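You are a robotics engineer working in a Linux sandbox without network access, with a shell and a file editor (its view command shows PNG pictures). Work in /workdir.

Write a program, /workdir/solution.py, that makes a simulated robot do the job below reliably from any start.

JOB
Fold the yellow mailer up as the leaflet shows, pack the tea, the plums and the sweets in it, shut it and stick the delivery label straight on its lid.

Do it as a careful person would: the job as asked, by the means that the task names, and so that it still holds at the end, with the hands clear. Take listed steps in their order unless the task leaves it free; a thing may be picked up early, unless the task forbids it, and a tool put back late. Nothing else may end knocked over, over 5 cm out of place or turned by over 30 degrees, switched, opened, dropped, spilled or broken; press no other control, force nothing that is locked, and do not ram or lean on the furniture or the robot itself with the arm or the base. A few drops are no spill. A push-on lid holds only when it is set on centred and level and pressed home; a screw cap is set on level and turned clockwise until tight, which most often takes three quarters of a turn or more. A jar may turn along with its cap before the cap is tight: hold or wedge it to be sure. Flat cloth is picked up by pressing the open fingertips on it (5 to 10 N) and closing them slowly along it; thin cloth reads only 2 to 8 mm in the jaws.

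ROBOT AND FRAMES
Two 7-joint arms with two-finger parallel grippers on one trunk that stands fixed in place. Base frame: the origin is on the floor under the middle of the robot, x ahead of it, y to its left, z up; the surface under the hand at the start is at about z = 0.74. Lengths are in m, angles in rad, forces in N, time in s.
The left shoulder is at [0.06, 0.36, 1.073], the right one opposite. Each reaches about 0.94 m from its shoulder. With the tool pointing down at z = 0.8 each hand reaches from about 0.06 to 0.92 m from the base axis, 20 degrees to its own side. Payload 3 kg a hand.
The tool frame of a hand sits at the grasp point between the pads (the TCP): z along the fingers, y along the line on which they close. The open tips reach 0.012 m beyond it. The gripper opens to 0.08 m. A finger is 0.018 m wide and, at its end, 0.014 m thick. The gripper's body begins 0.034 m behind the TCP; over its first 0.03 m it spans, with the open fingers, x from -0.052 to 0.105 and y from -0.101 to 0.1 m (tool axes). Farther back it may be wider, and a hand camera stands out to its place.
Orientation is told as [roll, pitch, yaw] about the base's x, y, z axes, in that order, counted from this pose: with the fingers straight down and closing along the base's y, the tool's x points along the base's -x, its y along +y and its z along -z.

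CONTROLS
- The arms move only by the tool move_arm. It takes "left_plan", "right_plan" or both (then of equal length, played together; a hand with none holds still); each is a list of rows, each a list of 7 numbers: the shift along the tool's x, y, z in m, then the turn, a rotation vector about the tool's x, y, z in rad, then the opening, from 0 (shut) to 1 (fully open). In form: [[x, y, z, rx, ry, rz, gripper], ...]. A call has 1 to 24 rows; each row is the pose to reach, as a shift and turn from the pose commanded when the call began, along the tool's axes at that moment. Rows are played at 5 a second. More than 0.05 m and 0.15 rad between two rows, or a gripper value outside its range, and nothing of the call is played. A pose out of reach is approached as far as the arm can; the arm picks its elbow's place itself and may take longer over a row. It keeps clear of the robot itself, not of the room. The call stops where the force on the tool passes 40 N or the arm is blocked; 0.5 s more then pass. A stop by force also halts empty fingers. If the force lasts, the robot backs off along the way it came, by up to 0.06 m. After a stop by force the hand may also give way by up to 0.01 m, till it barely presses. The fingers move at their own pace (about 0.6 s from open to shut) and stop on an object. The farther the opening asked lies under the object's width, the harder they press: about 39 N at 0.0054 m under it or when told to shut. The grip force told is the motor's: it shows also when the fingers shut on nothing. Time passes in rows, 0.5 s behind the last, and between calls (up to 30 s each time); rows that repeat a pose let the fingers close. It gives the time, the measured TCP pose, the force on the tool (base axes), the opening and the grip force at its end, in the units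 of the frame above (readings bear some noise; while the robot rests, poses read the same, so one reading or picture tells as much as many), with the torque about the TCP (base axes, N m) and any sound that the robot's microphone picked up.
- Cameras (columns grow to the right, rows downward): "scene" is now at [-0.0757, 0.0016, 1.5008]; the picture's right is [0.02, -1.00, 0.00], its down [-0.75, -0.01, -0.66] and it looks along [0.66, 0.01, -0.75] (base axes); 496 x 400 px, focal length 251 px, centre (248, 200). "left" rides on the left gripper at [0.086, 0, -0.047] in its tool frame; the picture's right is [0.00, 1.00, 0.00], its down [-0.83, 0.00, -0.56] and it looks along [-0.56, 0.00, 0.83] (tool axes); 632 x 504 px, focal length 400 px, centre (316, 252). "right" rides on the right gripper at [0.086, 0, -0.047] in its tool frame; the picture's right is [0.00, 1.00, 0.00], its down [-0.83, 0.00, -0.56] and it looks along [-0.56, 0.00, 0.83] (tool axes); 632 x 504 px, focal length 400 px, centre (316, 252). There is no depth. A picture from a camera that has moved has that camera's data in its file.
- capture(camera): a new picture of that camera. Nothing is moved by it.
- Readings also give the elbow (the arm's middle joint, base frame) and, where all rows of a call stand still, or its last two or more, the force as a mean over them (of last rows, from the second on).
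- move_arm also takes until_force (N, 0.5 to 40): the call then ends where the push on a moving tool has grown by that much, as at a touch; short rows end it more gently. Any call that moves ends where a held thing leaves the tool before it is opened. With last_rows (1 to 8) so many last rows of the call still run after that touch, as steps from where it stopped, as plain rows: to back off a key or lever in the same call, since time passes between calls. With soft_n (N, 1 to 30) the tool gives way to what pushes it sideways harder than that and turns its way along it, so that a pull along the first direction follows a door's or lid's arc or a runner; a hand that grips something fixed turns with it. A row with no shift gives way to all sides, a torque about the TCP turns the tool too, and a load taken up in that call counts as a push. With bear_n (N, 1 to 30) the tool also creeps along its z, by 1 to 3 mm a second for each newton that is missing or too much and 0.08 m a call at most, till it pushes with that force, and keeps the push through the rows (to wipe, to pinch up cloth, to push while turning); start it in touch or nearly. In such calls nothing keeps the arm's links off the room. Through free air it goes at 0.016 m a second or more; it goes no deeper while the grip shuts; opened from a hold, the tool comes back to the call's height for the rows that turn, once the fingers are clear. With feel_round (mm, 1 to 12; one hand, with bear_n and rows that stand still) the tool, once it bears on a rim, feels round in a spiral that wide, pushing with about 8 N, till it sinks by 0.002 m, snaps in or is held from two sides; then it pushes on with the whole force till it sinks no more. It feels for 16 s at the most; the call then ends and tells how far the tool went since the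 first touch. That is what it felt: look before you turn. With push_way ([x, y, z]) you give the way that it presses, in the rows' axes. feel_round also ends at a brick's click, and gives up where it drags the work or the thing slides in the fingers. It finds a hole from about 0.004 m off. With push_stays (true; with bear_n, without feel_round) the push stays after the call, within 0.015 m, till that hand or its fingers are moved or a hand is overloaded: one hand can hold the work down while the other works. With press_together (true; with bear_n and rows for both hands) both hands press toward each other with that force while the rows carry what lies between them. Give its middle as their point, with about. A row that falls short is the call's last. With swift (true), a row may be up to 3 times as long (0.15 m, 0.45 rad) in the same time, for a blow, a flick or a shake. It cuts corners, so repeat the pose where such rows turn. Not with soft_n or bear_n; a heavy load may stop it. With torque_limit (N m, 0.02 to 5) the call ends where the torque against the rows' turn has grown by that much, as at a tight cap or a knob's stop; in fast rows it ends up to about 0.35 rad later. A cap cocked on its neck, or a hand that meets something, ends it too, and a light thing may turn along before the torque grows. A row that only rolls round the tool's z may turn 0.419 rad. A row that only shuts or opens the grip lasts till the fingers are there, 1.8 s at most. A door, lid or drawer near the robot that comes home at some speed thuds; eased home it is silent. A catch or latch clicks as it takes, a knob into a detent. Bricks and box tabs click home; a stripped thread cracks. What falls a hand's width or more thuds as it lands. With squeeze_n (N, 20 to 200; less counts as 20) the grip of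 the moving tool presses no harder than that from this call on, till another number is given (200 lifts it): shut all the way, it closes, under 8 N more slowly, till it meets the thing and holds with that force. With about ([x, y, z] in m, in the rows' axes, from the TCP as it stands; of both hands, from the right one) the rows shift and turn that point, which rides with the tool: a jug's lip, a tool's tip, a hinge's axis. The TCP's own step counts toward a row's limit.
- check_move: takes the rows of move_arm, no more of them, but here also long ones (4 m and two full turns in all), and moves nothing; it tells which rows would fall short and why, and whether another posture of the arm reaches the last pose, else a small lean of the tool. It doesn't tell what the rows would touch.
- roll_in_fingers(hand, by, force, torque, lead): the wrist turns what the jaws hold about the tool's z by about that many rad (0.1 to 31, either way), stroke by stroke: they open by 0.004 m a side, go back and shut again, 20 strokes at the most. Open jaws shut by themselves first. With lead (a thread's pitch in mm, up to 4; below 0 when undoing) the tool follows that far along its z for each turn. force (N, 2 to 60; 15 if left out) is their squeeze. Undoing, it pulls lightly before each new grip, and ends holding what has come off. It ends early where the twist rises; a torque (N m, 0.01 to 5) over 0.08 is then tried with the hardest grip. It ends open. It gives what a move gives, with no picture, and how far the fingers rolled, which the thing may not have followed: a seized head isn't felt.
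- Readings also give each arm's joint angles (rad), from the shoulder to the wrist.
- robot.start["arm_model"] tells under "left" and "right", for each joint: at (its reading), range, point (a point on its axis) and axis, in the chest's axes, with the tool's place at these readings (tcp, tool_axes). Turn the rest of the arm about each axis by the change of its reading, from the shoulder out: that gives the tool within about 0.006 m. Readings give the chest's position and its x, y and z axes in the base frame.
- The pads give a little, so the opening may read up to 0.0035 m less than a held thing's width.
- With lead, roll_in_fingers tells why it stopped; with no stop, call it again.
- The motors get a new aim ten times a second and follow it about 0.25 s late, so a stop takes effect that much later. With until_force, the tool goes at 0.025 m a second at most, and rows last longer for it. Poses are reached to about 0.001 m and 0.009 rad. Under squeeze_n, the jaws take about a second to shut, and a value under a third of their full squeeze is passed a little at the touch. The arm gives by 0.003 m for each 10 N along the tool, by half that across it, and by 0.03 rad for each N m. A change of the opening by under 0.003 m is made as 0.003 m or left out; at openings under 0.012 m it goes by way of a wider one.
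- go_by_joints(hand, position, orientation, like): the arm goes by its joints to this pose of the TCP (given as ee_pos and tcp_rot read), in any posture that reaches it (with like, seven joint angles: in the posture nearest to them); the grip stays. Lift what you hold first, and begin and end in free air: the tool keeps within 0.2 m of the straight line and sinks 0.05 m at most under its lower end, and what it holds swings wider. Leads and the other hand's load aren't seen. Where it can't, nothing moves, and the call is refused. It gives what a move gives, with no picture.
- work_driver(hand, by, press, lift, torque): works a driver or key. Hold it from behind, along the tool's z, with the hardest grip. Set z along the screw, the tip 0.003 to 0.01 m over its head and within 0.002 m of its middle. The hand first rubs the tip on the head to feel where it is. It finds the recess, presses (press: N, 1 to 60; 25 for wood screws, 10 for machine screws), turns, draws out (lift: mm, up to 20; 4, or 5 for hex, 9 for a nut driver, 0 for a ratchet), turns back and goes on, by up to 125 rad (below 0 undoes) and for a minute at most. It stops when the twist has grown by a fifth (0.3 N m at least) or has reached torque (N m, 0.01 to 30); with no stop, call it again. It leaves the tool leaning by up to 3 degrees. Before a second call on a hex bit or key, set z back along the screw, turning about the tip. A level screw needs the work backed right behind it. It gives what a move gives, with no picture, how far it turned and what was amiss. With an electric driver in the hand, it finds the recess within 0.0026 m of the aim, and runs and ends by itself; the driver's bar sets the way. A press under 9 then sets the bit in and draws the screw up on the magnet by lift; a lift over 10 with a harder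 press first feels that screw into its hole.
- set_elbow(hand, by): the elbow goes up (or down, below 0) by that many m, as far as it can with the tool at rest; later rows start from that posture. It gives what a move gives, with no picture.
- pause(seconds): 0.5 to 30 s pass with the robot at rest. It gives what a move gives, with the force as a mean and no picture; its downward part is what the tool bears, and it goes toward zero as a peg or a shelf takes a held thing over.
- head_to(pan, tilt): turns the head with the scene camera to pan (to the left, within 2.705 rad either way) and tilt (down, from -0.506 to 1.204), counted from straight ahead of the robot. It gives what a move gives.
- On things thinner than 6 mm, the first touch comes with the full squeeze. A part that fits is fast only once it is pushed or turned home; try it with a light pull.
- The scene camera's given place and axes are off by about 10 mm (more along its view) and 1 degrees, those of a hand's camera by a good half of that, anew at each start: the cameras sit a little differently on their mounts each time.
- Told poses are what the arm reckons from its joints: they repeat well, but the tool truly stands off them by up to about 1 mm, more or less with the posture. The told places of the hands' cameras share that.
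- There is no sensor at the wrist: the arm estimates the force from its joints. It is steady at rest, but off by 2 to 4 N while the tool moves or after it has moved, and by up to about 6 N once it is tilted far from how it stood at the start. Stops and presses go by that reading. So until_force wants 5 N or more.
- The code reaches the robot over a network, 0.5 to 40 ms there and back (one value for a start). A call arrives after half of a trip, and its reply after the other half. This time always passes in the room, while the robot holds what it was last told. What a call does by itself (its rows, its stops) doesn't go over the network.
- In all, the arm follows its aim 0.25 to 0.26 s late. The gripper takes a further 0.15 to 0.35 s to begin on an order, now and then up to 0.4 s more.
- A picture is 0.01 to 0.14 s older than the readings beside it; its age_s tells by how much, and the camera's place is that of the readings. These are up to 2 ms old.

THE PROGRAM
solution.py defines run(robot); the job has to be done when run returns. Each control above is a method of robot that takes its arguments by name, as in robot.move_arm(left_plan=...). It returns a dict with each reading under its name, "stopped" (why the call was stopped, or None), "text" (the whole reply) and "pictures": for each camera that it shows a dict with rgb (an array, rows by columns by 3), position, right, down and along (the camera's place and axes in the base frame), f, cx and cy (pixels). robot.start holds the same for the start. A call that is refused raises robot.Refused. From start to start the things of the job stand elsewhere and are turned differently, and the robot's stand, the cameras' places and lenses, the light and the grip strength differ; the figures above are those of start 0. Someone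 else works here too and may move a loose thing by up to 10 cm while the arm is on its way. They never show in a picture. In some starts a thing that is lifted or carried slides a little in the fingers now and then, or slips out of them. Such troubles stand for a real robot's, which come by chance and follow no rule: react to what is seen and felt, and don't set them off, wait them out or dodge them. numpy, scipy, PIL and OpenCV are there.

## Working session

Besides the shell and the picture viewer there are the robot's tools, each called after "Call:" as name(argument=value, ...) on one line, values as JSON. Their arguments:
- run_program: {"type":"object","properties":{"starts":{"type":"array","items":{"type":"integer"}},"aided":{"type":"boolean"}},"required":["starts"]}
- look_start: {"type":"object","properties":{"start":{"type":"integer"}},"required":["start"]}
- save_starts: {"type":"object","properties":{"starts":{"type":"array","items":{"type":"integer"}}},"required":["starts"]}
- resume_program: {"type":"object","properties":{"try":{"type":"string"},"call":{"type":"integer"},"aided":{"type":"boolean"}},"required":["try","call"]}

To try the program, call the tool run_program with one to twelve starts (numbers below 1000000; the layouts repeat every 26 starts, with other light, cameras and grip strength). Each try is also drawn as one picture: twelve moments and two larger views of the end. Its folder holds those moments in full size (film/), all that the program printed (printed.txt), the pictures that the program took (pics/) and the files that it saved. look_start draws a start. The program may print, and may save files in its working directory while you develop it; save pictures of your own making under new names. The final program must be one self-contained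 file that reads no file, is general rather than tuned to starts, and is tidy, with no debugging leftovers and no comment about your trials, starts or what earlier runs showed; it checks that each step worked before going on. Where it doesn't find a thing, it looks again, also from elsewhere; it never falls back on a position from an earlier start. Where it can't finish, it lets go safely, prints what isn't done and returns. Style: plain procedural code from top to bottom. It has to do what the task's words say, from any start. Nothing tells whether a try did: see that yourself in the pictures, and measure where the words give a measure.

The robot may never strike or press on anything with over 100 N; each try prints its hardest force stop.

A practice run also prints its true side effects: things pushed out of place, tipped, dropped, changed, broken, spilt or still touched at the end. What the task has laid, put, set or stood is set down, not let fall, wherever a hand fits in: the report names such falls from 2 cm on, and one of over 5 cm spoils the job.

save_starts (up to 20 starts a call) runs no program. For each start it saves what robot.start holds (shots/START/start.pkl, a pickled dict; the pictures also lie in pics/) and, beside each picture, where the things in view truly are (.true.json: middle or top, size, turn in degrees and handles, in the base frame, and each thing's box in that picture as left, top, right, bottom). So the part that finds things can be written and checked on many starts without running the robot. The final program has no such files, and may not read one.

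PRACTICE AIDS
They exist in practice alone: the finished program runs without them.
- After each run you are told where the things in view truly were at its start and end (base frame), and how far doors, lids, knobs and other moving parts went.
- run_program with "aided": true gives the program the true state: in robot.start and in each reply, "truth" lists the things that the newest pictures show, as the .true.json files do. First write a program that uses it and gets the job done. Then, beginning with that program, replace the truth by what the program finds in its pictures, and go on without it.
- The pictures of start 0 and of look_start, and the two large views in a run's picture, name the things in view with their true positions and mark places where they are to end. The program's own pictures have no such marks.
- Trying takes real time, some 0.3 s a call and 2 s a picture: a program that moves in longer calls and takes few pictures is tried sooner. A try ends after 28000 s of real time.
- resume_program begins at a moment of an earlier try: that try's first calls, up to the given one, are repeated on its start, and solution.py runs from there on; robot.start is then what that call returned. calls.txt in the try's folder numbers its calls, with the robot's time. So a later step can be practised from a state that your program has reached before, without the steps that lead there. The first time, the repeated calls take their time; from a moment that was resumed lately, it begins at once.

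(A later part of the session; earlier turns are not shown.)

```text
truly, at the start (base frame, m): yellow mailer middle [0.401, 0.136, 0.741], turned -110.0 degrees; tea middle [0.562, 0.379, 0.752], turned -129.0 degrees; yellow mailer inside top [0.405, 0.134, 0.743], turned -110.0 degrees; plums middle [0.488, 0.54, 0.751], turned -101.0 degrees; sweets middle [0.373, 0.371, 0.749], turned -26.0 degrees; delivery label middle [0.537, -0.215, 0.815], turned -123.0 degrees; yellow mailer left inner wall middle [0.467, 0.32, 0.741], turned to 0.0 degrees (shut 90.0, open 0.0); yellow mailer right back ear middle [0.443, -0.007, 0.741], turned to 0.0 degrees (shut 90.0, open 0.0); yellow mailer right outer wall middle [0.358, 0.014, 0.741], turned to -0.0 degrees (shut 90.0, open 0.0); yellow mailer right wall top middle [0.347, -0.018, 0.741], turned to 0.0 degrees (shut 90.0, open 0.0); yellow mailer back wall middle [0.484, 0.106, 0.741], turned to -0.0 degrees (shut 90.0, open 0.0); yellow mailer left wall top middle [0.456, 0.289, 0.741], turned to 0.0 degrees (shut 90.0, open 0.0); yellow mailer right inner wall middle [0.336, -0.049, 0.741], turned to 0.0 degrees (shut 90.0, open 0.0); yellow mailer right front ear middle [0.279, 0.051, 0.741], turned to -0.0 degrees (shut 90.0, open 0.0); yellow mailer right lid wing middle [0.53, -0.026, 0.741], turned to 0.0 degrees (shut 90.0, open 0.0); yellow mailer front wall middle [0.319, 0.165, 0.741], turned to 0.0 degrees (shut 90.0, open 0.0)
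truly, at the end (base frame, m): delivery label middle [0.527, 0.202, 0.802], turned -104.0 degrees; yellow mailer right wall top middle [0.512, 0.127, 0.802], turned to 91.8 degrees (shut 90.0, open 0.0); yellow mailer left wall top middle [0.556, 0.313, 0.803], turned to 88.3 degrees (shut 90.0, open 0.0); yellow mailer right outer wall middle [0.511, 0.124, 0.772], turned to 89.6 degrees (shut 90.0, open 0.0); yellow mailer right lid wing middle [0.515, 0.137, 0.778], turned to 93.7 degrees (shut 90.0, open 0.0); yellow mailer left outer wall middle [0.556, 0.316, 0.772], turned to 89.5 degrees (shut 90.0, open 0.0); yellow mailer right inner wall middle [0.513, 0.131, 0.772], turned to 87.5 degrees (shut 90.0, open 0.0); yellow mailer left lid wing middle [0.554, 0.304, 0.778], turned to 92.4 degrees (shut 90.0, open 0.0); yellow mailer left inner wall middle [0.555, 0.309, 0.773], turned to 91.0 degrees (shut 90.0, open 0.0); yellow mailer lid middle [0.534, 0.22, 0.8], turned to 91.5 degrees (shut 90.0, open 0.0); yellow mailer front wall middle [0.478, 0.233, 0.772], turned to 89.4 degrees (shut 90.0, open 0.0); yellow mailer tuck flap middle [0.481, 0.233, 0.771], turned to 88.1 degrees (shut 90.0, open 0.0); yellow mailer back wall middle [0.589, 0.207, 0.772], turned to 90.9 degrees (shut 90.0, open 0.0); label feeder middle [0.573, -0.238, 0.777], turned -123.0 degrees
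truly, parts that move: yellow mailer left inner wall turns from 90 (shut) to 0 (open) degrees: 0 at the start, 0 to 140.3 on the way, 91 at the end; yellow mailer right back ear turns from 90 (shut) to 0 (open) degrees: 0 at the start, 0 to 160.2 on the way, 90 at the end; yellow mailer right outer wall turns from 90 (shut) to 0 (open) degrees: -0 at the start, -0 to 90.6 on the way, 89.6 at the end; yellow mailer right wall top turns from 90 (shut) to 0 (open) degrees: 0 at the start, -0.3 to 93.1 on the way, 91.8 at the end; yellow mailer back wall turns from 90 (shut) to 0 (open) degrees: -0 at the start, -0 to 92.4 on the way, 90.9 at the end; yellow mailer left wall top turns from 90 (shut) to 0 (open) degrees: 0 at the start, -0.3 to 89.7 on the way, 88.3 at the end; yellow mailer right inner wall turns from 90 (shut) to 0 (open) degrees: 0 at the start, 0 to 139.1 on the way, 87.5 at the end; yellow mailer right front ear turns from 90 (shut) to 0 (open) degrees: -0 at the start, -0 to 161.2 on the way, 89.5 at the end
The mailer is folded, packed, shut and labelled.

start 802: the program ran to its end; ended at 1006 s after 557 calls; force stops 0; side effects: none; picture: runs/084_start802/film.png
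truly, at the start (base frame, m): yellow mailer middle [0.46, 0.097, 0.741], turned -97.0 degrees; tea middle [0.634, 0.433, 0.752], turned 60.0 degrees; yellow mailer inside top [0.464, 0.096, 0.743], turned -97.0 degrees; plums middle [0.319, 0.364, 0.751], turned 56.0 degrees; sweets middle [0.551, 0.551, 0.749], turned 24.0 degrees; delivery label middle [0.541, -0.235, 0.815], turned -77.0 degrees; yellow mailer right lid wing middle [0.619, -0.035, 0.741], turned to 0.0 degrees (shut 90.0, open 0.0); yellow mailer right back ear middle [0.53, -0.034, 0.741], turned to 0.0 degrees (shut 90.0, open 0.0); yellow mailer lid middle [0.633, 0.074, 0.741], turned to -0.0 degrees (shut 90.0, open 0.0); yellow mailer left inner wall middle [0.485, 0.291, 0.741], turned to 0.0 degrees (shut 90.0, open 0.0); yellow mailer back wall middle [0.547, 0.085, 0.741], turned to -0.0 degrees (shut 90.0, open 0.0); yellow mailer tuck flap middle [0.715, 0.063, 0.741], turned to -0.0 degrees (shut 90.0, open 0.0); yellow mailer left wall top middle [0.48, 0.258, 0.741], turned to 0.0 degrees (shut 90.0, open 0.0); leaflet middle [0.867, 0.051, 0.873], turned -87.0 degrees; label feeder middle [0.583, -0.226, 0.777], turned -77.0 degrees; yellow mailer right outer wall middle [0.443, -0.031, 0.741], turned to -0.0 degrees (shut 90.0, open 0.0)
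truly, at the end (base frame, m): delivery label middle [0.538, 0.177, 0.802], turned -109.0 degrees; yellow mailer left wall top middle [0.578, 0.285, 0.803], turned to 88.7 degrees (shut 90.0, open 0.0); yellow mailer right wall top middle [0.516, 0.104, 0.802], turned to 91.2 degrees (shut 90.0, open 0.0); yellow mailer left outer wall middle [0.579, 0.288, 0.772], turned to 89.5 degrees (shut 90.0, open 0.0); yellow mailer left lid wing middle [0.576, 0.276, 0.778], turned to 92.8 degrees (shut 90.0, open 0.0); yellow mailer left inner wall middle [0.577, 0.281, 0.773], turned to 90.7 degrees (shut 90.0, open 0.0); yellow mailer right outer wall middle [0.515, 0.101, 0.772], turned to 89.6 degrees (shut 90.0, open 0.0); yellow mailer right lid wing middle [0.52, 0.113, 0.778], turned to 92.8 degrees (shut 90.0, open 0.0); yellow mailer right inner wall middle [0.517, 0.108, 0.772], turned to 88.1 degrees (shut 90.0, open 0.0); yellow mailer lid middle [0.548, 0.194, 0.8], turned to 91.5 degrees (shut 90.0, open 0.0); yellow mailer front wall middle [0.492, 0.213, 0.772], turned to 89.4 degrees (shut 90.0, open 0.0); yellow mailer tuck flap middle [0.495, 0.212, 0.771], turned to 88.1 degrees (shut 90.0, open 0.0); yellow mailer back wall middle [0.601, 0.176, 0.772], turned to 90.9 degrees (shut 90.0, open 0.0); label feeder middle [0.583, -0.226, 0.777], turned -78.0 degrees
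truly, parts that move: yellow mailer right lid wing turns from 90 (shut) to 0 (open) degrees: 0 at the start, 0 to 167.5 on the way, 92.8 at the end; yellow mailer right back ear turns from 90 (shut) to 0 (open) degrees: 0 at the start, 0 to 159.5 on the way, 89.5 at the end; yellow mailer lid turns from 90 (shut) to 0 (open) degrees: -0 at the start, -6 to 91.5 on the way, 91.5 at the end; yellow mailer left inner wall turns from 90 (shut) to 0 (open) degrees: 0 at the start, 0 to 140.3 on the way, 90.7 at the end; yellow mailer back wall turns from 90 (shut) to 0 (open) degrees: -0 at the start, -0 to 92.4 on the way, 90.9 at the end; yellow mailer tuck flap turns from 90 (shut) to 0 (open) degrees: -0 at the start, -0 to 111.1 on the way, 88.1 at the end; yellow mailer left wall top turns from 90 (shut) to 0 (open) degrees: 0 at the start, -0.3 to 90.1 on the way, 88.7 at the end; yellow mailer right outer wall turns from 90 (shut) to 0 (open) degrees: -0 at the start, -0 to 90.5 on the way, 89.6 at the end
The mailer is folded, packed, shut and labelled.

start 789: the program ran to its end; ended at 962 s after 538 calls; force stops 0; side effects: none; picture: runs/084_start789/film.png
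truly, at the start (base frame, m): yellow mailer middle [0.377, 0.015, 0.741], turned -92.0 degrees; tea middle [0.65, 0.205, 0.752], turned 146.0 degrees; yellow mailer inside top [0.381, 0.014, 0.743], turned -92.0 degrees; plums middle [0.494, 0.244, 0.751], turned 18.0 degrees; sweets middle [0.529, 0.383, 0.749], turned -38.0 degrees; delivery label middle [0.579, -0.371, 0.815], turned -106.0 degrees; yellow mailer right lid wing middle [0.548, -0.101, 0.741], turned to 0.0 degrees (shut 90.0, open 0.0); yellow mailer right back ear middle [0.459, -0.109, 0.741], turned to 0.0 degrees (shut 90.0, open 0.0); yellow mailer lid middle [0.551, 0.008, 0.741], turned to -0.0 degrees (shut 90.0, open 0.0); yellow mailer back wall middle [0.465, 0.011, 0.741], turned to -0.0 degrees (shut 90.0, open 0.0); yellow mailer right outer wall middle [0.372, -0.114, 0.741], turned to -0.0 degrees (shut 90.0, open 0.0); yellow mailer right wall top middle [0.371, -0.148, 0.741], turned to 0.0 degrees (shut 90.0, open 0.0); yellow mailer tuck flap middle [0.634, 0.005, 0.741], turned to -0.0 degrees (shut 90.0, open 0.0); yellow mailer right inner wall middle [0.37, -0.181, 0.741], turned to 0.0 degrees (shut 90.0, open 0.0); yellow mailer left inner wall middle [0.384, 0.211, 0.741], turned to 0.0 degrees (shut 90.0, open 0.0); yellow mailer left lid wing middle [0.556, 0.117, 0.741], turned to 0.0 degrees (shut 90.0, open 0.0)
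truly, at the end (base frame, m): delivery label middle [0.527, 0.061, 0.802], turned -96.0 degrees; yellow mailer right wall top middle [0.521, -0.014, 0.803], turned to 89.9 degrees (shut 90.0, open 0.0); yellow mailer left wall top middle [0.541, 0.175, 0.803], turned to 89.1 degrees (shut 90.0, open 0.0); yellow mailer right outer wall middle [0.52, -0.017, 0.772], turned to 89.5 degrees (shut 90.0, open 0.0); yellow mailer left outer wall middle [0.542, 0.179, 0.772], turned to 89.5 degrees (shut 90.0, open 0.0); yellow mailer right lid wing middle [0.523, -0.005, 0.778], turned to 93.5 degrees (shut 90.0, open 0.0); yellow mailer right inner wall middle [0.521, -0.01, 0.773], turned to 89.4 degrees (shut 90.0, open 0.0); yellow mailer left lid wing middle [0.541, 0.165, 0.778], turned to 93.9 degrees (shut 90.0, open 0.0); yellow mailer left inner wall middle [0.541, 0.171, 0.773], turned to 90.2 degrees (shut 90.0, open 0.0); yellow mailer lid middle [0.532, 0.081, 0.8], turned to 91.5 degrees (shut 90.0, open 0.0); yellow mailer front wall middle [0.474, 0.087, 0.772], turned to 89.4 degrees (shut 90.0, open 0.0); yellow mailer tuck flap middle [0.477, 0.087, 0.771], turned to 88.1 degrees (shut 90.0, open 0.0); yellow mailer back wall middle [0.588, 0.074, 0.772], turned to 90.9 degrees (shut 90.0, open 0.0); label feeder middle [0.621, -0.383, 0.777], turned -106.0 degrees
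truly, parts that move: yellow mailer right lid wing turns from 90 (shut) to 0 (open) degrees: 0 at the start, 0 to 164.8 on the way, 93.5 at the end; yellow mailer right back ear turns from 90 (shut) to 0 (open) degrees: 0 at the start, 0 to 161.3 on the way, 90 at the end; yellow mailer lid turns from 90 (shut) to 0 (open) degrees: -0 at the start, -6.8 to 91.5 on the way, 91.5 at the end; yellow mailer back wall turns from 90 (shut) to 0 (open) degrees: -0 at the start, -0 to 92.4 on the way, 90.9 at the end; yellow mailer right outer wall turns from 90 (shut) to 0 (open) degrees: -0 at the start, -0.9 to 90.6 on the way, 89.5 at the end; yellow mailer right wall top turns from 90 (shut) to 0 (open) degrees: 0 at the start, -0.3 to 91.2 on the way, 89.9 at the end; yellow mailer tuck flap turns from 90 (shut) to 0 (open) degrees: -0 at the start, -0 to 118.1 on the way, 88.1 at the end; yellow mailer right inner wall turns from 90 (shut) to 0 (open) degrees: 0 at the start, 0 to 140.4 on the way, 89.4 at the end
The mailer is folded, packed, shut and labelled.

start 790: the program ran to its end; ended at 1041 s after 578 calls; force stops 0; side effects: none; picture: runs/084_start790/film.png
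truly, at the start (base frame, m): yellow mailer middle [0.539, 0.039, 0.741], turned 131.0 degrees; tea middle [0.676, 0.331, 0.752], turned -56.0 degrees; yellow mailer inside top [0.536, 0.036, 0.743], turned 131.0 degrees; plums middle [0.455, 0.452, 0.751], turned -52.0 degrees; sweets middle [0.387, 0.308, 0.749], turned -126.0 degrees; delivery label middle [0.488, -0.322, 0.815], turned -120.0 degrees; yellow mailer back wall middle [0.472, -0.019, 0.741], turned to -0.0 degrees (shut 90.0, open 0.0); yellow mailer lid middle [0.407, -0.075, 0.741], turned to -0.0 degrees (shut 90.0, open 0.0); yellow mailer left back ear middle [0.552, -0.109, 0.741], turned to 0.0 degrees (shut 90.0, open 0.0); yellow mailer left lid wing middle [0.478, -0.158, 0.741], turned to 0.0 degrees (shut 90.0, open 0.0); yellow mailer left outer wall middle [0.623, -0.059, 0.741], turned to -0.0 degrees (shut 90.0, open 0.0); yellow mailer right back ear middle [0.395, 0.073, 0.741], turned to 0.0 degrees (shut 90.0, open 0.0); yellow mailer right lid wing middle [0.335, 0.007, 0.741], turned to 0.0 degrees (shut 90.0, open 0.0); yellow mailer tuck flap middle [0.344, -0.129, 0.741], turned to -0.0 degrees (shut 90.0, open 0.0); yellow mailer left wall top middle [0.646, -0.084, 0.741], turned to 0.0 degrees (shut 90.0, open 0.0); yellow mailer right inner wall middle [0.411, 0.187, 0.741], turned to 0.0 degrees (shut 90.0, open 0.0)
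truly, at the end (base frame, m): delivery label middle [0.561, 0.14, 0.802], turned -96.0 degrees; yellow mailer right wall top middle [0.554, 0.065, 0.802], turned to 92.7 degrees (shut 90.0, open 0.0); yellow mailer left wall top middle [0.575, 0.254, 0.802], turned to 91.3 degrees (shut 90.0, open 0.0); yellow mailer right outer wall middle [0.553, 0.061, 0.772], turned to 89.6 degrees (shut 90.0, open 0.0); yellow mailer left outer wall middle [0.575, 0.257, 0.772], turned to 89.6 degrees (shut 90.0, open 0.0); yellow mailer left lid wing middle [0.574, 0.245, 0.778], turned to 91.3 degrees (shut 90.0, open 0.0); yellow mailer right lid wing middle [0.556, 0.074, 0.778], turned to 93.3 degrees (shut 90.0, open 0.0); yellow mailer right inner wall middle [0.554, 0.069, 0.772], turned to 86.6 degrees (shut 90.0, open 0.0); yellow mailer left inner wall middle [0.574, 0.25, 0.772], turned to 88.0 degrees (shut 90.0, open 0.0); yellow mailer lid middle [0.565, 0.159, 0.8], turned to 91.5 degrees (shut 90.0, open 0.0); yellow mailer front wall middle [0.507, 0.166, 0.772], turned to 89.4 degrees (shut 90.0, open 0.0); yellow mailer tuck flap middle [0.51, 0.165, 0.771], turned to 88.1 degrees (shut 90.0, open 0.0); yellow mailer back wall middle [0.621, 0.153, 0.772], turned to 90.9 degrees (shut 90.0, open 0.0); label feeder middle [0.525, -0.343, 0.777], turned -120.0 degrees
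truly, parts that move: yellow mailer back wall turns from 90 (shut) to 0 (open) degrees: -0 at the start, -0 to 92.4 on the way, 90.9 at the end; yellow mailer lid turns from 90 (shut) to 0 (open) degrees: -0 at the start, -6.8 to 91.5 on the way, 91.5 at the end; yellow mailer left back ear turns from 90 (shut) to 0 (open) degrees: 0 at the start, -0.4 to 161.3 on the way, 89.5 at the end; yellow mailer left lid wing turns from 90 (shut) to 0 (open) degrees: 0 at the start, 0 to 164.9 on the way, 91.3 at the end; yellow mailer left outer wall turns from 90 (shut) to 0 (open) degrees: -0 at the start, -1.1 to 90.5 on the way, 89.6 at the end; yellow mailer right back ear turns from 90 (shut) to 0 (open) degrees: 0 at the start, 0 to 160.1 on the way, 90 at the end; yellow mailer right lid wing turns from 90 (shut) to 0 (open) degrees: 0 at the start, 0 to 165.9 on the way, 93.3 at the end; yellow mailer tuck flap turns from 90 (shut) to 0 (open) degrees: -0 at the start, -0 to 117.2 on the way, 88.1 at the end
The mailer is folded, packed, shut and labelled.
```

```bash
cd /workdir && cp solution.py dev/solution_084.py && python3 dev/trays.py 084; cat dev/trays.py; ls runs/084_start805 runs/084_start805/film
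```

```text
# sheet of the last look into the tray and the last picture of each try: python3 dev/trays.py RUN
import glob,json,sys,os,numpy as np
from PIL import Image,ImageDraw
ds=sorted(glob.glob(f'/workdir/runs/{sys.argv[1]}_*'))
W,H=316,252
im=Image.new('RGB',(W*6,H*((len(ds)+2)//3)))
for k,d in enumerate(ds):
    fs=sorted(glob.glob(d+'/pics/*_left.png'),key=lambda f:int(os.path.basename(f).split('_')[0]))
    tray=[f for f in fs if abs(json.load(open(f[:-4]+'.json'))['position'][2]-0.919)<0.002]
    for j,f in enumerate([tray[-1] if tray else fs[0],fs[-1]]):
        p=Image.open(f).convert('RGB')
        if j: p=p.crop((158,130,474,382+60)).resize((W,H))
        p=Image.fromarray((255*(np.array(p.resize((W,H)))/255.)**0.7).astype(np.uint8))
        ImageDraw.Draw(p).text((4,4),d.split('_')[-1],fill=(255,0,0)); im.paste(p,((k%3*2+j)*W,k//3*H))
im.save('/tmp/trays.png')
runs/084_start805:
calls.txt
film
film.png
pics
printed.txt
solution.py

runs/084_start805/film:
00_0s.png
01_45s.png
02_114s.png
03_175s.png
04_255s.png
05_336s.png
06_470s.png
07_545s.png
08_635s.png
09_753s.png
10_940s.png
11_979s.png
```

View /tmp/trays.png

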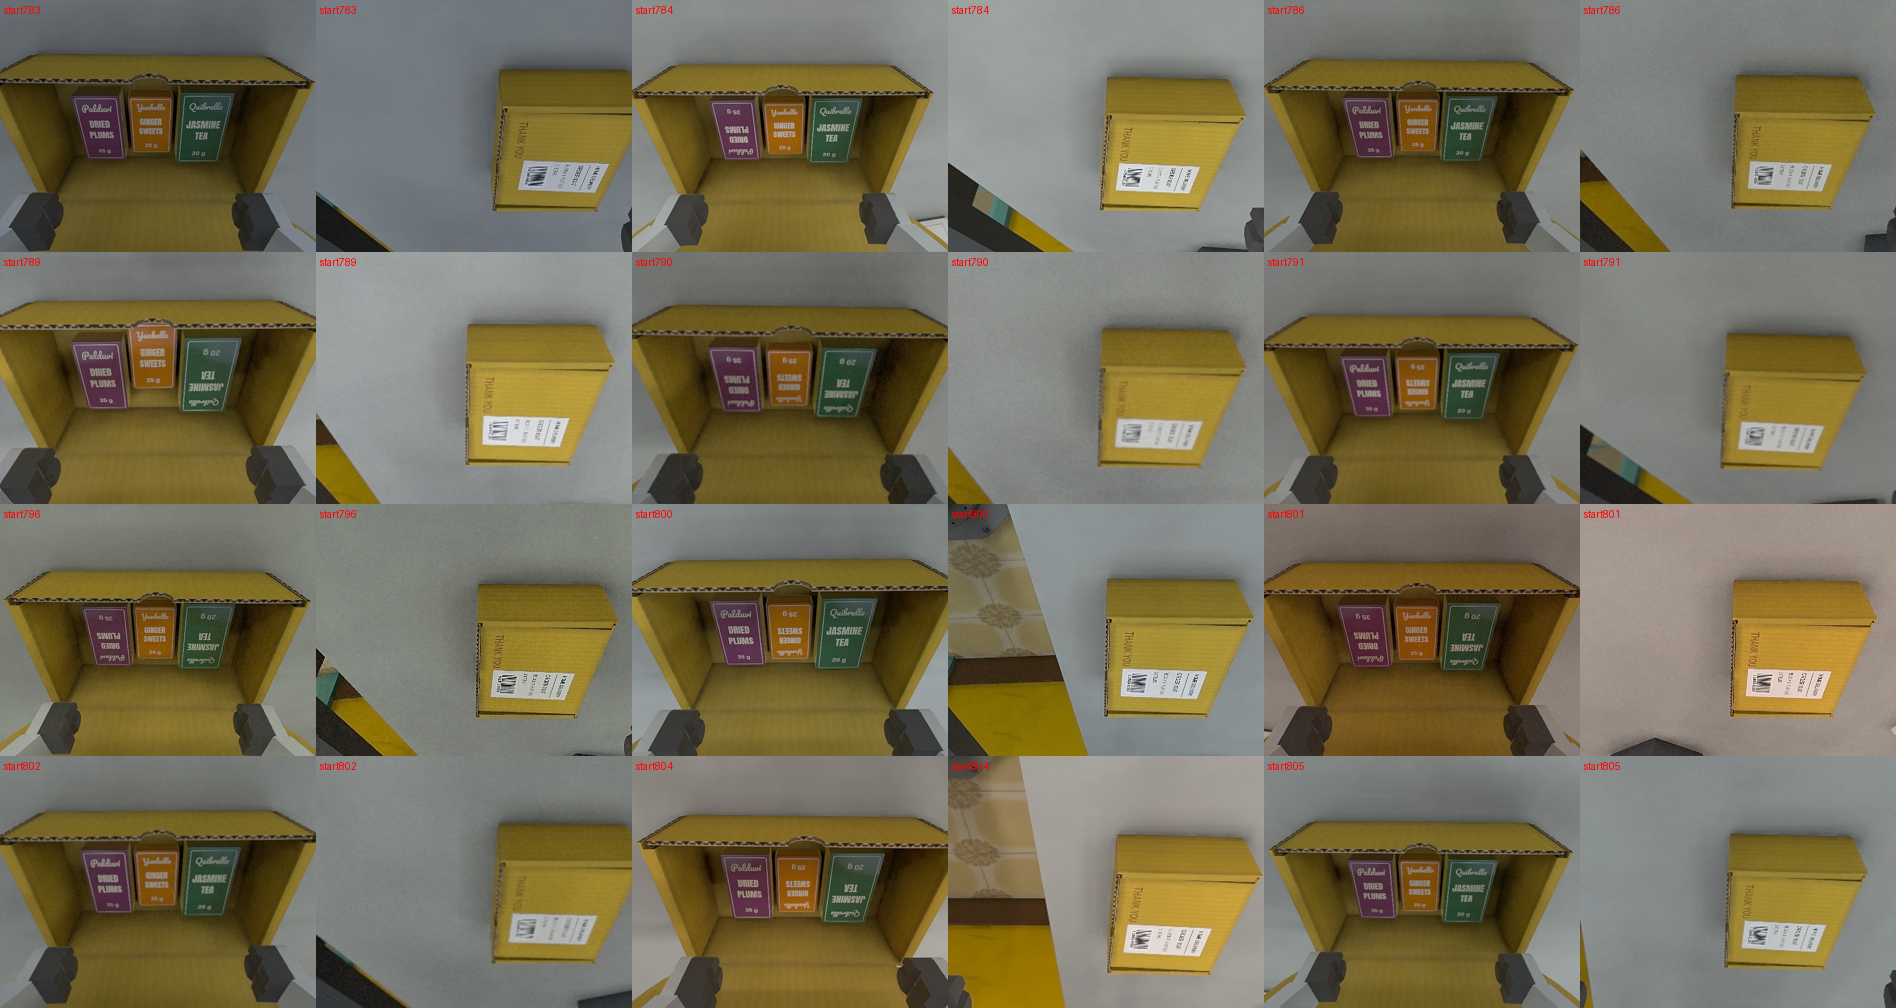

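View /workdir/runs/084_start805/film.png

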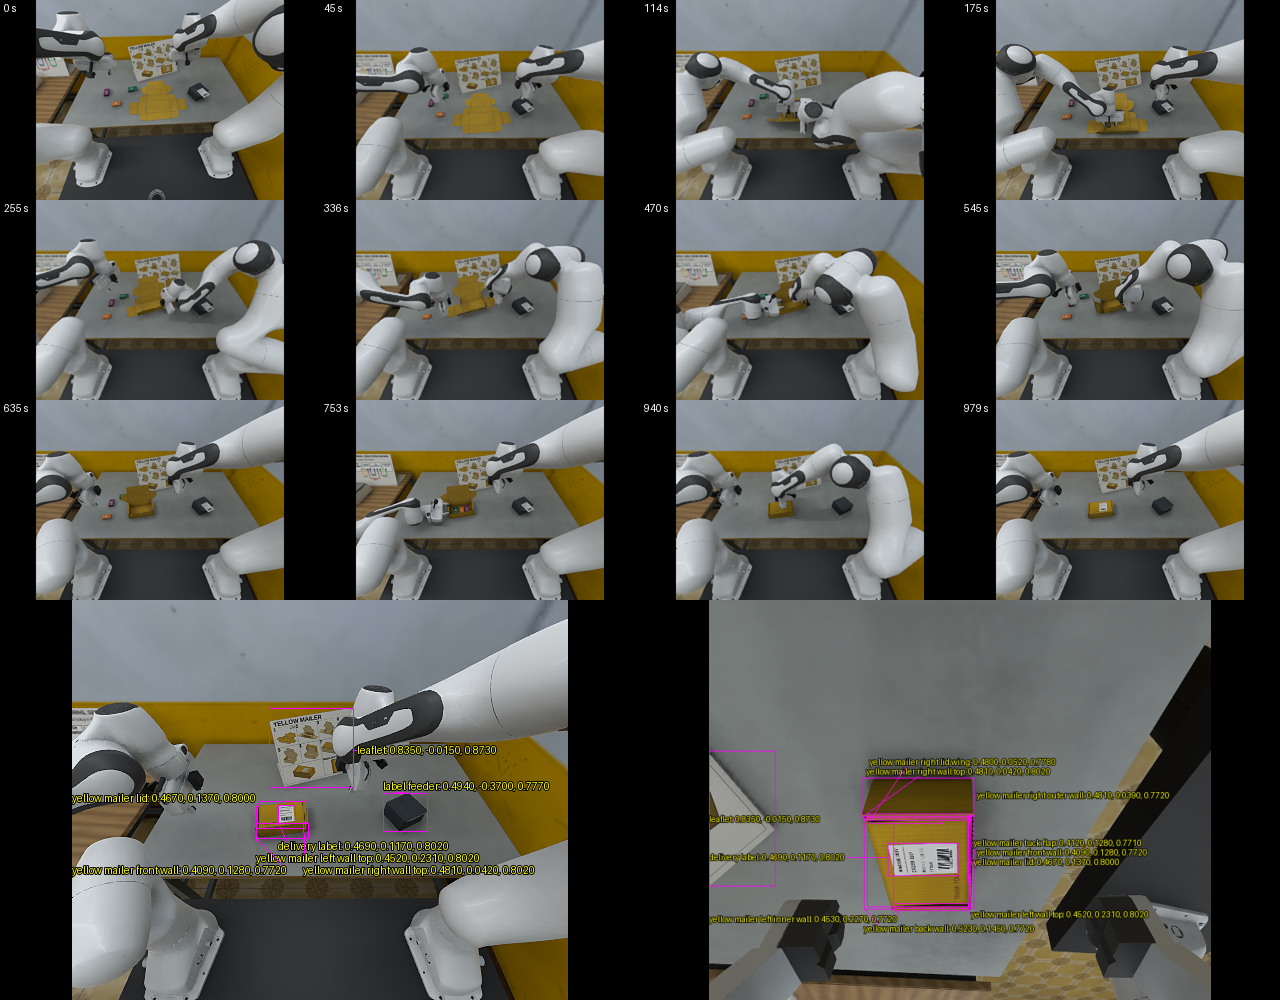

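```bash
cd /workdir && for s in 805 800; do echo == $s; head -3 runs/084_start$s/calls.txt | cut -c1-200; grep -n -i -B4 -A3 "stop" runs/084_start$s/calls.txt | cut -c1-220 | head -40; done; sed -n 1,420p solution.py
```

```text
== 805
1 1.1 s head_to
2 4.4 s move_arm
3 4.5 s capture
== 800
1 1.1 s head_to
2 4.5 s move_arm
3 4.5 s capture
"""Folds the yellow mailer, packs the three cartons in it, shuts it and labels it."""
import re
from contextlib import suppress

import cv2
import numpy as np
from scipy.spatial.transform import Rotation

DEG = np.pi / 180
TABLE = 0.74            # height of the table top
TIP = 0.012             # the finger tips lie this far beyond the TCP
GIVE = 0.0003           # the arm gives this far along the tool for each newton
FULL = 0.08             # widest opening
MOST_ROWS = 24          # in one call
UP = np.array([0.0, 0.0, 1.0])
TOOL_DOWN = np.diag([-1.0, 1.0, -1.0])
HAND = {1: 'right', -1: 'left'}     # a side is +1 (right) or -1 (left)

# The right elbow stays up; the left one goes out, which leaves more room between the arms.
POSTURES = {1: [0, 0, 0, 2.4, 0, 0.6, -1.5], -1: [1.5, -1.1, -1.2, 2.6, -1.0, 1.3, -0.6]}
RIGHT_ELBOW_IN = [-0.8, -1.15, 1.25, 2.5, 1.2, 1.4, -1.3]

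world = {}              # the robot, its last reading, the hands' aims and what is known of the scene


class Failed(Exception):
    """A step did not work."""


def check(condition, trouble):
    if not condition:
        raise Failed(trouble)


# ---------------------------------------------------------------- geometry

def vec(*values):
    return np.array(values, float)


def unit(v):
    return np.asarray(v, float) / np.linalg.norm(v)


def turned(rotvec):
    return cv2.Rodrigues(np.array(rotvec, float))[0]


def turn_of(matrix):
    return Rotation.from_matrix(matrix).as_rotvec()


def about_z(angle):
    return turned([0, 0, angle])


def way(degrees):
    return vec(np.cos(degrees * DEG), np.sin(degrees * DEG))


def wrap(angle, period=2 * np.pi):
    return (angle + period / 2) % period - period / 2


def tool_axes(camera, lean=(0, 0)):
    """Axes of a hand that points down with its camera toward the bearing `camera`,
    its wrist then leant by `lean` degrees toward x and y."""
    x = vec(*way(camera), 0)
    upright = np.array([x, np.cross(-UP, x), -UP]).T
    return turned(vec(-lean[1], lean[0], 0) * DEG) @ upright


def placed(points, place):
    """Base coordinates of points that are given in the frame of a place (x, y, yaw) on the table."""
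    return np.asarray(points, float) @ about_z(place[2]).T + vec(place[0], place[1], TABLE)


def in_base(point):
    return placed(point, world['mailer'])


def in_mailer(point):
    x, y, yaw = world['mailer']
    return (np.asarray(point, float) - vec(x, y, TABLE)) @ about_z(yaw)


def pose_at(side, point, axes, width, spot=(0, 0, TIP), place=None):
    """The pose (position, axes, opening) that puts `spot` of the tool on `point` of the mailer's frame, or that of `place`.
    All is given as for the right hand and is mirrored for the left."""
    place = world['mailer'] if place is None else place
    mirror = vec(side, 1, 1)
    position = (np.asarray(point, float) - axes @ np.asarray(spot, float)) * mirror
    axes = axes * mirror[:, None] * vec(1, side, 1)
    return placed(position, place), about_z(place[2]) @ axes, width


def spot_now(side, spot=(0, 0, TIP)):
    """Where `spot` of the tool stands in the mailer's frame, mirrored as in pose_at."""
    position, axes, _ = measured(side)
    return in_mailer(position + axes @ (vec(*spot) * vec(1, side, 1))) * vec(side, 1, 1)


def shifted(pose, shift=(0, 0, 0), width=None):
    return pose[0] + np.asarray(shift, float), pose[1], pose[2] if width is None else width


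# ---------------------------------------------------------------- motion

def reading(side, name):
    return world['reading'][HAND[side] + '_' + name]


def measured(side):
    axes = Rotation.from_euler('xyz', reading(side, 'tcp_rot')).as_matrix() @ TOOL_DOWN
    return np.array(reading(side, 'ee_pos')), axes, reading(side, 'opening')


def aim(side):
    return world['aim'][side]


def resync(side):
    """Takes the measured pose as the commanded one; true in free air and after a stop."""
    world['aim'][side] = measured(side)[:2] + (aim(side)[2],)


def split(start, path, step, turn, ease):
    """Cuts a path of poses into rows; with `ease` the last rows grow shorter."""
    rows = []
    for index, end in enumerate(path):
        shift, rotvec = end[0] - start[0], turn_of(end[1] @ start[1].T)
        count = max(np.linalg.norm(shift) / step, np.linalg.norm(rotvec) / turn)
        parts = list(np.arange(1, max(1, np.ceil(count - 1e-6)) + 1))
        if ease and index == len(path) - 1 and np.linalg.norm(shift) / len(parts) > 0.012:
            parts[-1:] = [parts[-1] - 0.45, parts[-1] - 0.13, parts[-1]]
        for part in np.array(parts) / parts[-1]:
            rows.append((start[0] + shift * part, turned(rotvec * part) @ start[1], end[2]))
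        start = end
    return rows


def plan_rows(start, rows):
    return [[float(v) for v in (*(start[1].T @ (position - start[0])), *turn_of(start[1].T @ axes),
                                np.clip(width / FULL, 0, 1))] for position, axes, width in rows]


def keep_reply(reply):
    world['reading'] = reply
    world['heard'] += str(reply.get('heard') or '')


def move_both(paths, step=0.045, turn=0.14, ease=True, **options):
    """Moves the hands along their paths. Returns why they stopped, or None."""
    rows = {side: split(aim(side), path, step, turn, ease) for side, path in paths.items()}
    count = max(len(r) for r in rows.values())
    rows = {side: r + r[-1:] * (count - len(r)) for side, r in rows.items()}
    done = min(count, MOST_ROWS)
    plans = {HAND[side] + '_plan': plan_rows(aim(side), r[:done]) for side, r in rows.items()}
    keep_reply(world['robot'].move_arm(**plans, **options))
    stop = world['reading']['stopped']
    for side, r in rows.items():
        world['doing'][side], world['aim'][side] = 'moving', r[done - 1]
        lack = np.linalg.norm(measured(side)[0] - aim(side)[0])
        if stop or lack > 0.025 or HAND[side] + ' hand out of reach' in world['reading']['text']:
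            resync(side)
        if lack > 0.025:
            stop = stop or 'the %s hand fell short' % HAND[side]
    row = re.search(r'row (\d+)', stop or '')
    if row and 'left the tool' in stop:
        done = min(int(row.group(1)), count - 1)
    elif stop or done == count:
        return stop
    return move_both({side: r[done:] for side, r in rows.items()}, min(step * 1.2, 0.046), min(turn * 1.2, 0.142), False, **options)


def move(side, *path, **options):
    """Moves one hand along a path on which nothing should stop it."""
    stop = move_both({side: path}, **options)
    check(not stop, stop)


def move_in_stages(side, path, cuts, **options):
    """Moves along a path with a short halt at each cut, in which the card catches up."""
    for first, last in zip([0, *cuts], [*cuts, len(path)]):
        move(side, *path[first:last], **options)


def feel(side, pose, force=6, step=0.0008):
    """Creeps toward a pose and tells whether the hand met something."""
    return move_both({side: [pose]}, step=step, ease=False, until_force=force) is not None


def set_width(side, width, **options):
    move(side, shifted(aim(side), width=width), **options)


def wait(seconds):
    keep_reply(world['robot'].pause(seconds=seconds))


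def swing(side, pose, like=None):
    """Goes to a pose by the joints, in the posture nearest to `like`."""
    orientation = Rotation.from_matrix(pose[1] @ TOOL_DOWN).as_euler('xyz')
    world['doing'][side] = 'moving'
    try:
        keep_reply(world['robot'].go_by_joints(hand=HAND[side], position=pose[0].tolist(), orientation=orientation.tolist(),
                                               like=like or POSTURES[side]))
    except world['robot'].Refused as refusal:
        raise Failed(str(refusal))
    resync(side)
    check(not world['reading']['stopped'], world['reading']['stopped'])


def bear_down(side, force, doing='pressing', slant=0.0):
    """Presses down, with that slant toward the mailer's front, and keeps the push while the other hand works."""
    push = [float(v) for v in aim(side)[1].T @ about_z(world['mailer'][2]) @ unit((0, -slant, -1))]
    stop = move_both({side: [aim(side)] * 8}, bear_n=force, push_way=push, push_stays=True)
    resync(side)
    check(not stop, stop)
    world['doing'][side] = doing


def draw_back(side):
    """Takes a hand off what it touches and back along its fingers."""
    resync(side)
    lifted = shifted(aim(side), UP * 0.011)
    move_both({side: [lifted, shifted(lifted, -0.02 * lifted[1][:, 2])]}, step=0.011, ease=False)
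    resync(side)


# ---------------------------------------------------------------- the things
# The mailer's frame: origin under the middle of its base, x along its length to the right, y toward the lid.
# A panel is (parent, a point on its crease, the way it extends, outline on the flat blank).

HALF_CARD = 0.0015
CARTONS = {'tea': (0.044, 0.078, 0.024), 'plums': (0.040, 0.072, 0.022), 'sweets': (0.040, 0.064, 0.018)}
LABEL = (0.06, 0.08, 0.0005)
FEEDER = (0.12, 0.118, 0.075)
FEEDER_BEHIND = 0.043   # from the middle of the label to that of its feeder
LID_TOP = 0.063


def strip(half_width, y0, y1):
    return [(-half_width, y0), (half_width, y0), (half_width, y1), (-half_width, y1)]


def mailer_panels():
    """The panels of the blank by name; those of a side go by (name, side)."""
    corner = [(0.0605 + 0.022 * np.cos(a), 0.263 + 0.022 * np.sin(a)) for a in np.linspace(0, np.pi / 2, 4)]
    tuck = [(0.0825, 0.230)] + corner
    ear = [(0.095, 0.061), (0.144, 0.061), (0.1475, 0.065), (0.1475, 0.1005), (0.1235, 0.1145), (0.095, 0.1165)]
    wing = [(0.0875, 0.121), (0.0985, 0.123), (0.1095, 0.130), (0.1215, 0.143), (0.139, 0.169),
            (0.139, 0.206), (0.0875, 0.224)]
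    panels = {
        'base': (None, (0, 0), (0, 0), strip(0.098, -0.058, 0.058)),
        'front': ('base', (0, -0.058), (0, -1), strip(0.095, -0.119, -0.058)),
        'back': ('base', (0, 0.058), (0, 1), strip(0.095, 0.058, 0.118)),
        'lid': ('back', (0, 0.118), (0, 1), strip(0.0875, 0.118, 0.230)),
        'tuck': ('lid', (0, 0.230), (0, 1), tuck + [(-x, y) for x, y in tuck[::-1]]),
    }
    for side in HAND:
        for name, parent, crease, outline in [
                ('front ear', 'front', 0.095, [(x, -y) for x, y in ear]),
                ('back ear', 'back', 0.095, ear),
                ('wing', 'lid', 0.0875, wing),
                ('outer', 'base', 0.098, [(0.098, -0.059), (0.159, -0.059), (0.159, 0.059), (0.098, 0.059)]),
                ('top', ('outer', side), 0.159, [(0.159, -0.057), (0.166, -0.055), (0.166, 0.055), (0.159, 0.057)]),
                ('inner', ('top', side), 0.166, [(0.166, -0.055), (0.2245, -0.052), (0.2245, 0.052), (0.166, 0.055)])]:
            panels[name, side] = (parent, (side * crease, 0), (side, 0), [(side * x, y) for x, y in outline])
    return panels


PANELS = mailer_panels()


def prism(outline, low, high):
    """The corners of a solid with this outline."""
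    return np.array([(x, y, z) for z in (low, high) for x, y in outline])


CARD = {name: prism(panel[3], 0, 2 * HALF_CARD) for name, panel in PANELS.items()}


def panel_places(angles):
    """For each panel the turn and shift that take it from the flat blank to its folded place.
    By the angle 'rock' the whole mailer has tipped back about its back crease."""
    def about(crease, outward, angle):
        fold = turned(vec(outward[1], -outward[0], 0) * angle * DEG)
        hinge = vec(*crease, HALF_CARD)
        return fold, hinge - fold @ hinge

    places = {'base': about((0, 0.058), (0, -1), angles.get('rock', 0))}
    for name, (parent, crease, outward, _) in PANELS.items():
        if parent:
            (axes, shift), (fold, offset) = places[parent], about(crease, outward, angles.get(name, 0))
            places[name] = axes @ fold, shift + axes @ offset
    return places


def place_of(values):
    return vec(values['x'], values['y'], values['yaw'] * DEG)


def values_of(place):
    return {'x': place[0], 'y': place[1], 'yaw': place[2] / DEG}


def mailer_solids(values):
    return [placed(CARD[name] @ axes.T + shift, place_of(values)) for name, (axes, shift) in panel_places(values).items()]


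def block(size, low=0.0, y=0.0):
    return prism(strip(size[0] / 2, y - size[1] / 2, y + size[1] / 2), low, low + size[2])


def finger_solids(side):
    position, axes, width = measured(side)
    finger = np.vstack([prism(strip(0.011, -0.005, 0.016), -0.008, 0.014), prism(strip(0.013, 0, 0.03), -0.04, -0.02)])
    return [position + ((finger + vec(0, width / 2, 0)) * vec(1, sign, 1)) @ axes.T for sign in (1, -1)]


def arm_solids(side):
    """Rough solids round the hand, its camera, the wrist and the forearm."""
    position, axes, _ = measured(side)
    parts = [block((0.075, 0.21, 0.085), -0.115), block((0.11, 0.11, 0.2), -0.31),
             block((0.17, 0.04, 0.07), -0.1) + vec(0.025, 0, 0)]
    cube = block((0.15, 0.15, 0.15), -0.075)
    forearm = np.vstack([cube + position - 0.26 * axes[:, 2], cube + reading(side, 'elbow')])
    return [position + part @ axes.T for part in parts] + [forearm]
# ---------------------------------------------------------------- seeing
# A thing is a list of convex solids. Its place and its angles are found by fitting their outline to a colour map.

HUES = {'mailer': (32, 64, 0.62), 'sweets': (8, 33, 0.45), 'tea': (80, 190, 0.22), 'plums': (275, 350, 0.22)}
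CAMERAS = ('scene', 'left', 'right')


def project(view, points, mount=None):
    """Pixels and depths of points. `mount` is how far the camera sits off its told place and axes."""
    mount = world['mounts'][view['camera']] if mount is None else mount
    local = ((points - view['position']) @ view['axes'] - mount[:3]) @ turned(mount[3:])
    depth = np.maximum(local[..., 2], 0.005)
    return view['centre'] + view['f'] * local[..., :2] / depth[..., None], depth


def on_plane(view, pixels, height=0.0):
    """Where the rays of pixels meet the level plane at `height` over the table."""
    mount = world['mounts'][view['camera']]
    rays = np.concatenate([(pixels - view['centre']) / view['f'], np.ones_like(pixels[..., :1])], -1)
    rays = rays @ (view['axes'] @ turned(mount[3:])).T
    eye = view['position'] + view['axes'] @ mount[:3]
    return eye + rays * (TABLE + height - eye[2]) / np.minimum(rays[..., 2:], -0.01)


def sample(image, pixels):
    pixels = np.asarray(pixels, np.float32)
    return cv2.remap(image, pixels[..., 0], pixels[..., 1], cv2.INTER_LINEAR, borderMode=cv2.BORDER_REPLICATE)


def painted(view, solids, shrink=1):
    """The pixels that the solids cover, in a picture `shrink` times smaller."""
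    mask = np.zeros([n // shrink for n in view['value'].shape], np.uint8)
    for solid in solids:
        pixels, depth = project(view, solid)
        if depth.min() > 0.01:
            cv2.fillConvexPoly(mask, cv2.convexHull((((pixels + 0.5) / shrink - 0.5) * 8).astype(np.int32)), 1, shift=3)
    return mask > 0


def pixel_grid(view):
    rows, columns = view['value'].shape
    return np.dstack(np.meshgrid(np.arange(columns), np.arange(rows))).astype(float)


def make_view(camera, picture, arms):
    """A picture with the pixels that show the table and those that an arm hides.
    Its colours are balanced on the grey of the table in that camera's first picture."""
    rgb = picture['rgb'].astype(np.float32)
    view = {'camera': camera, 'position': np.array(picture['position']), 'f': picture['f'],
            'axes': np.array([picture['right'], picture['down'], picture['along']]).T,
            'centre': vec(picture['cx'], picture['cy']) - 0.5, 'value': rgb.max(2)}
    view['hidden'] = painted(view, arms)
    ground = on_plane(view, pixel_grid(view))
    view['table'] = (abs(ground[..., 0] - world['edge'] - 0.25) < 0.25) & (abs(ground[..., 1]) < 0.57)
    usable = view['table'] & ~view['hidden']
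    if camera not in world['greys']:
        seen = cv2.blur(rgb, (5, 5))[usable][::7]
        blue = seen[:, 2] / (seen.sum(1) + 1)
        world['greys'][camera] = np.median(seen[blue > np.percentile(blue, 90) - 0.05], 0)
    grey = world['greys'][camera]
    hue, saturation, value = cv2.split(cv2.cvtColor(cv2.GaussianBlur(rgb * (grey.mean() / grey), (0, 0), 0.6), cv2.COLOR_RGB2HSV))
    plain = value[usable & (saturation < 0.15)]
    light = np.median(plain) if len(plain) > 5000 else grey.mean()
    view.update(hue=hue, saturation=saturation * value / (value + 8), value=value / light)
    return view


def take_view(camera):
    picture = world['robot'].capture(camera=camera)['pictures'][camera]
    arms = [solid for side in HAND for solid in finger_solids(side) + arm_solids(side) * (HAND[side] != camera)]
    return make_view(camera, picture, arms)


def colour_map(view, name):
    """About 1 where the picture has the colour of that thing, 0 on the table."""
    low, high, saturation = HUES[name]
    return (view['saturation'] / saturation * ((view['hue'] > low) & (view['hue'] < high))).astype(np.float32)


def seam_map(view):
    """How sharply the brightness changes; the cut edges of the card show in it as lines."""
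    sharpness = cv2.morphologyEx(np.log(view['value'] + 0.1), cv2.MORPH_GRADIENT, np.ones((3, 3)))
    return cv2.GaussianBlur(np.minimum(sharpness, 0.4), (0, 0), 1.5) * ~view['hidden']


def outline_samples(view, solids, mount):
    """Points along the common outline of the solids: the two corners each lies between, its part of the way, its normal."""
    corners = np.vstack(solids)
    pixels, depth = project(view, corners, mount)
    hulls, pairs, parts = [], [], []
    for first, solid in zip(np.cumsum([0] + [len(s) for s in solids]), solids):
```

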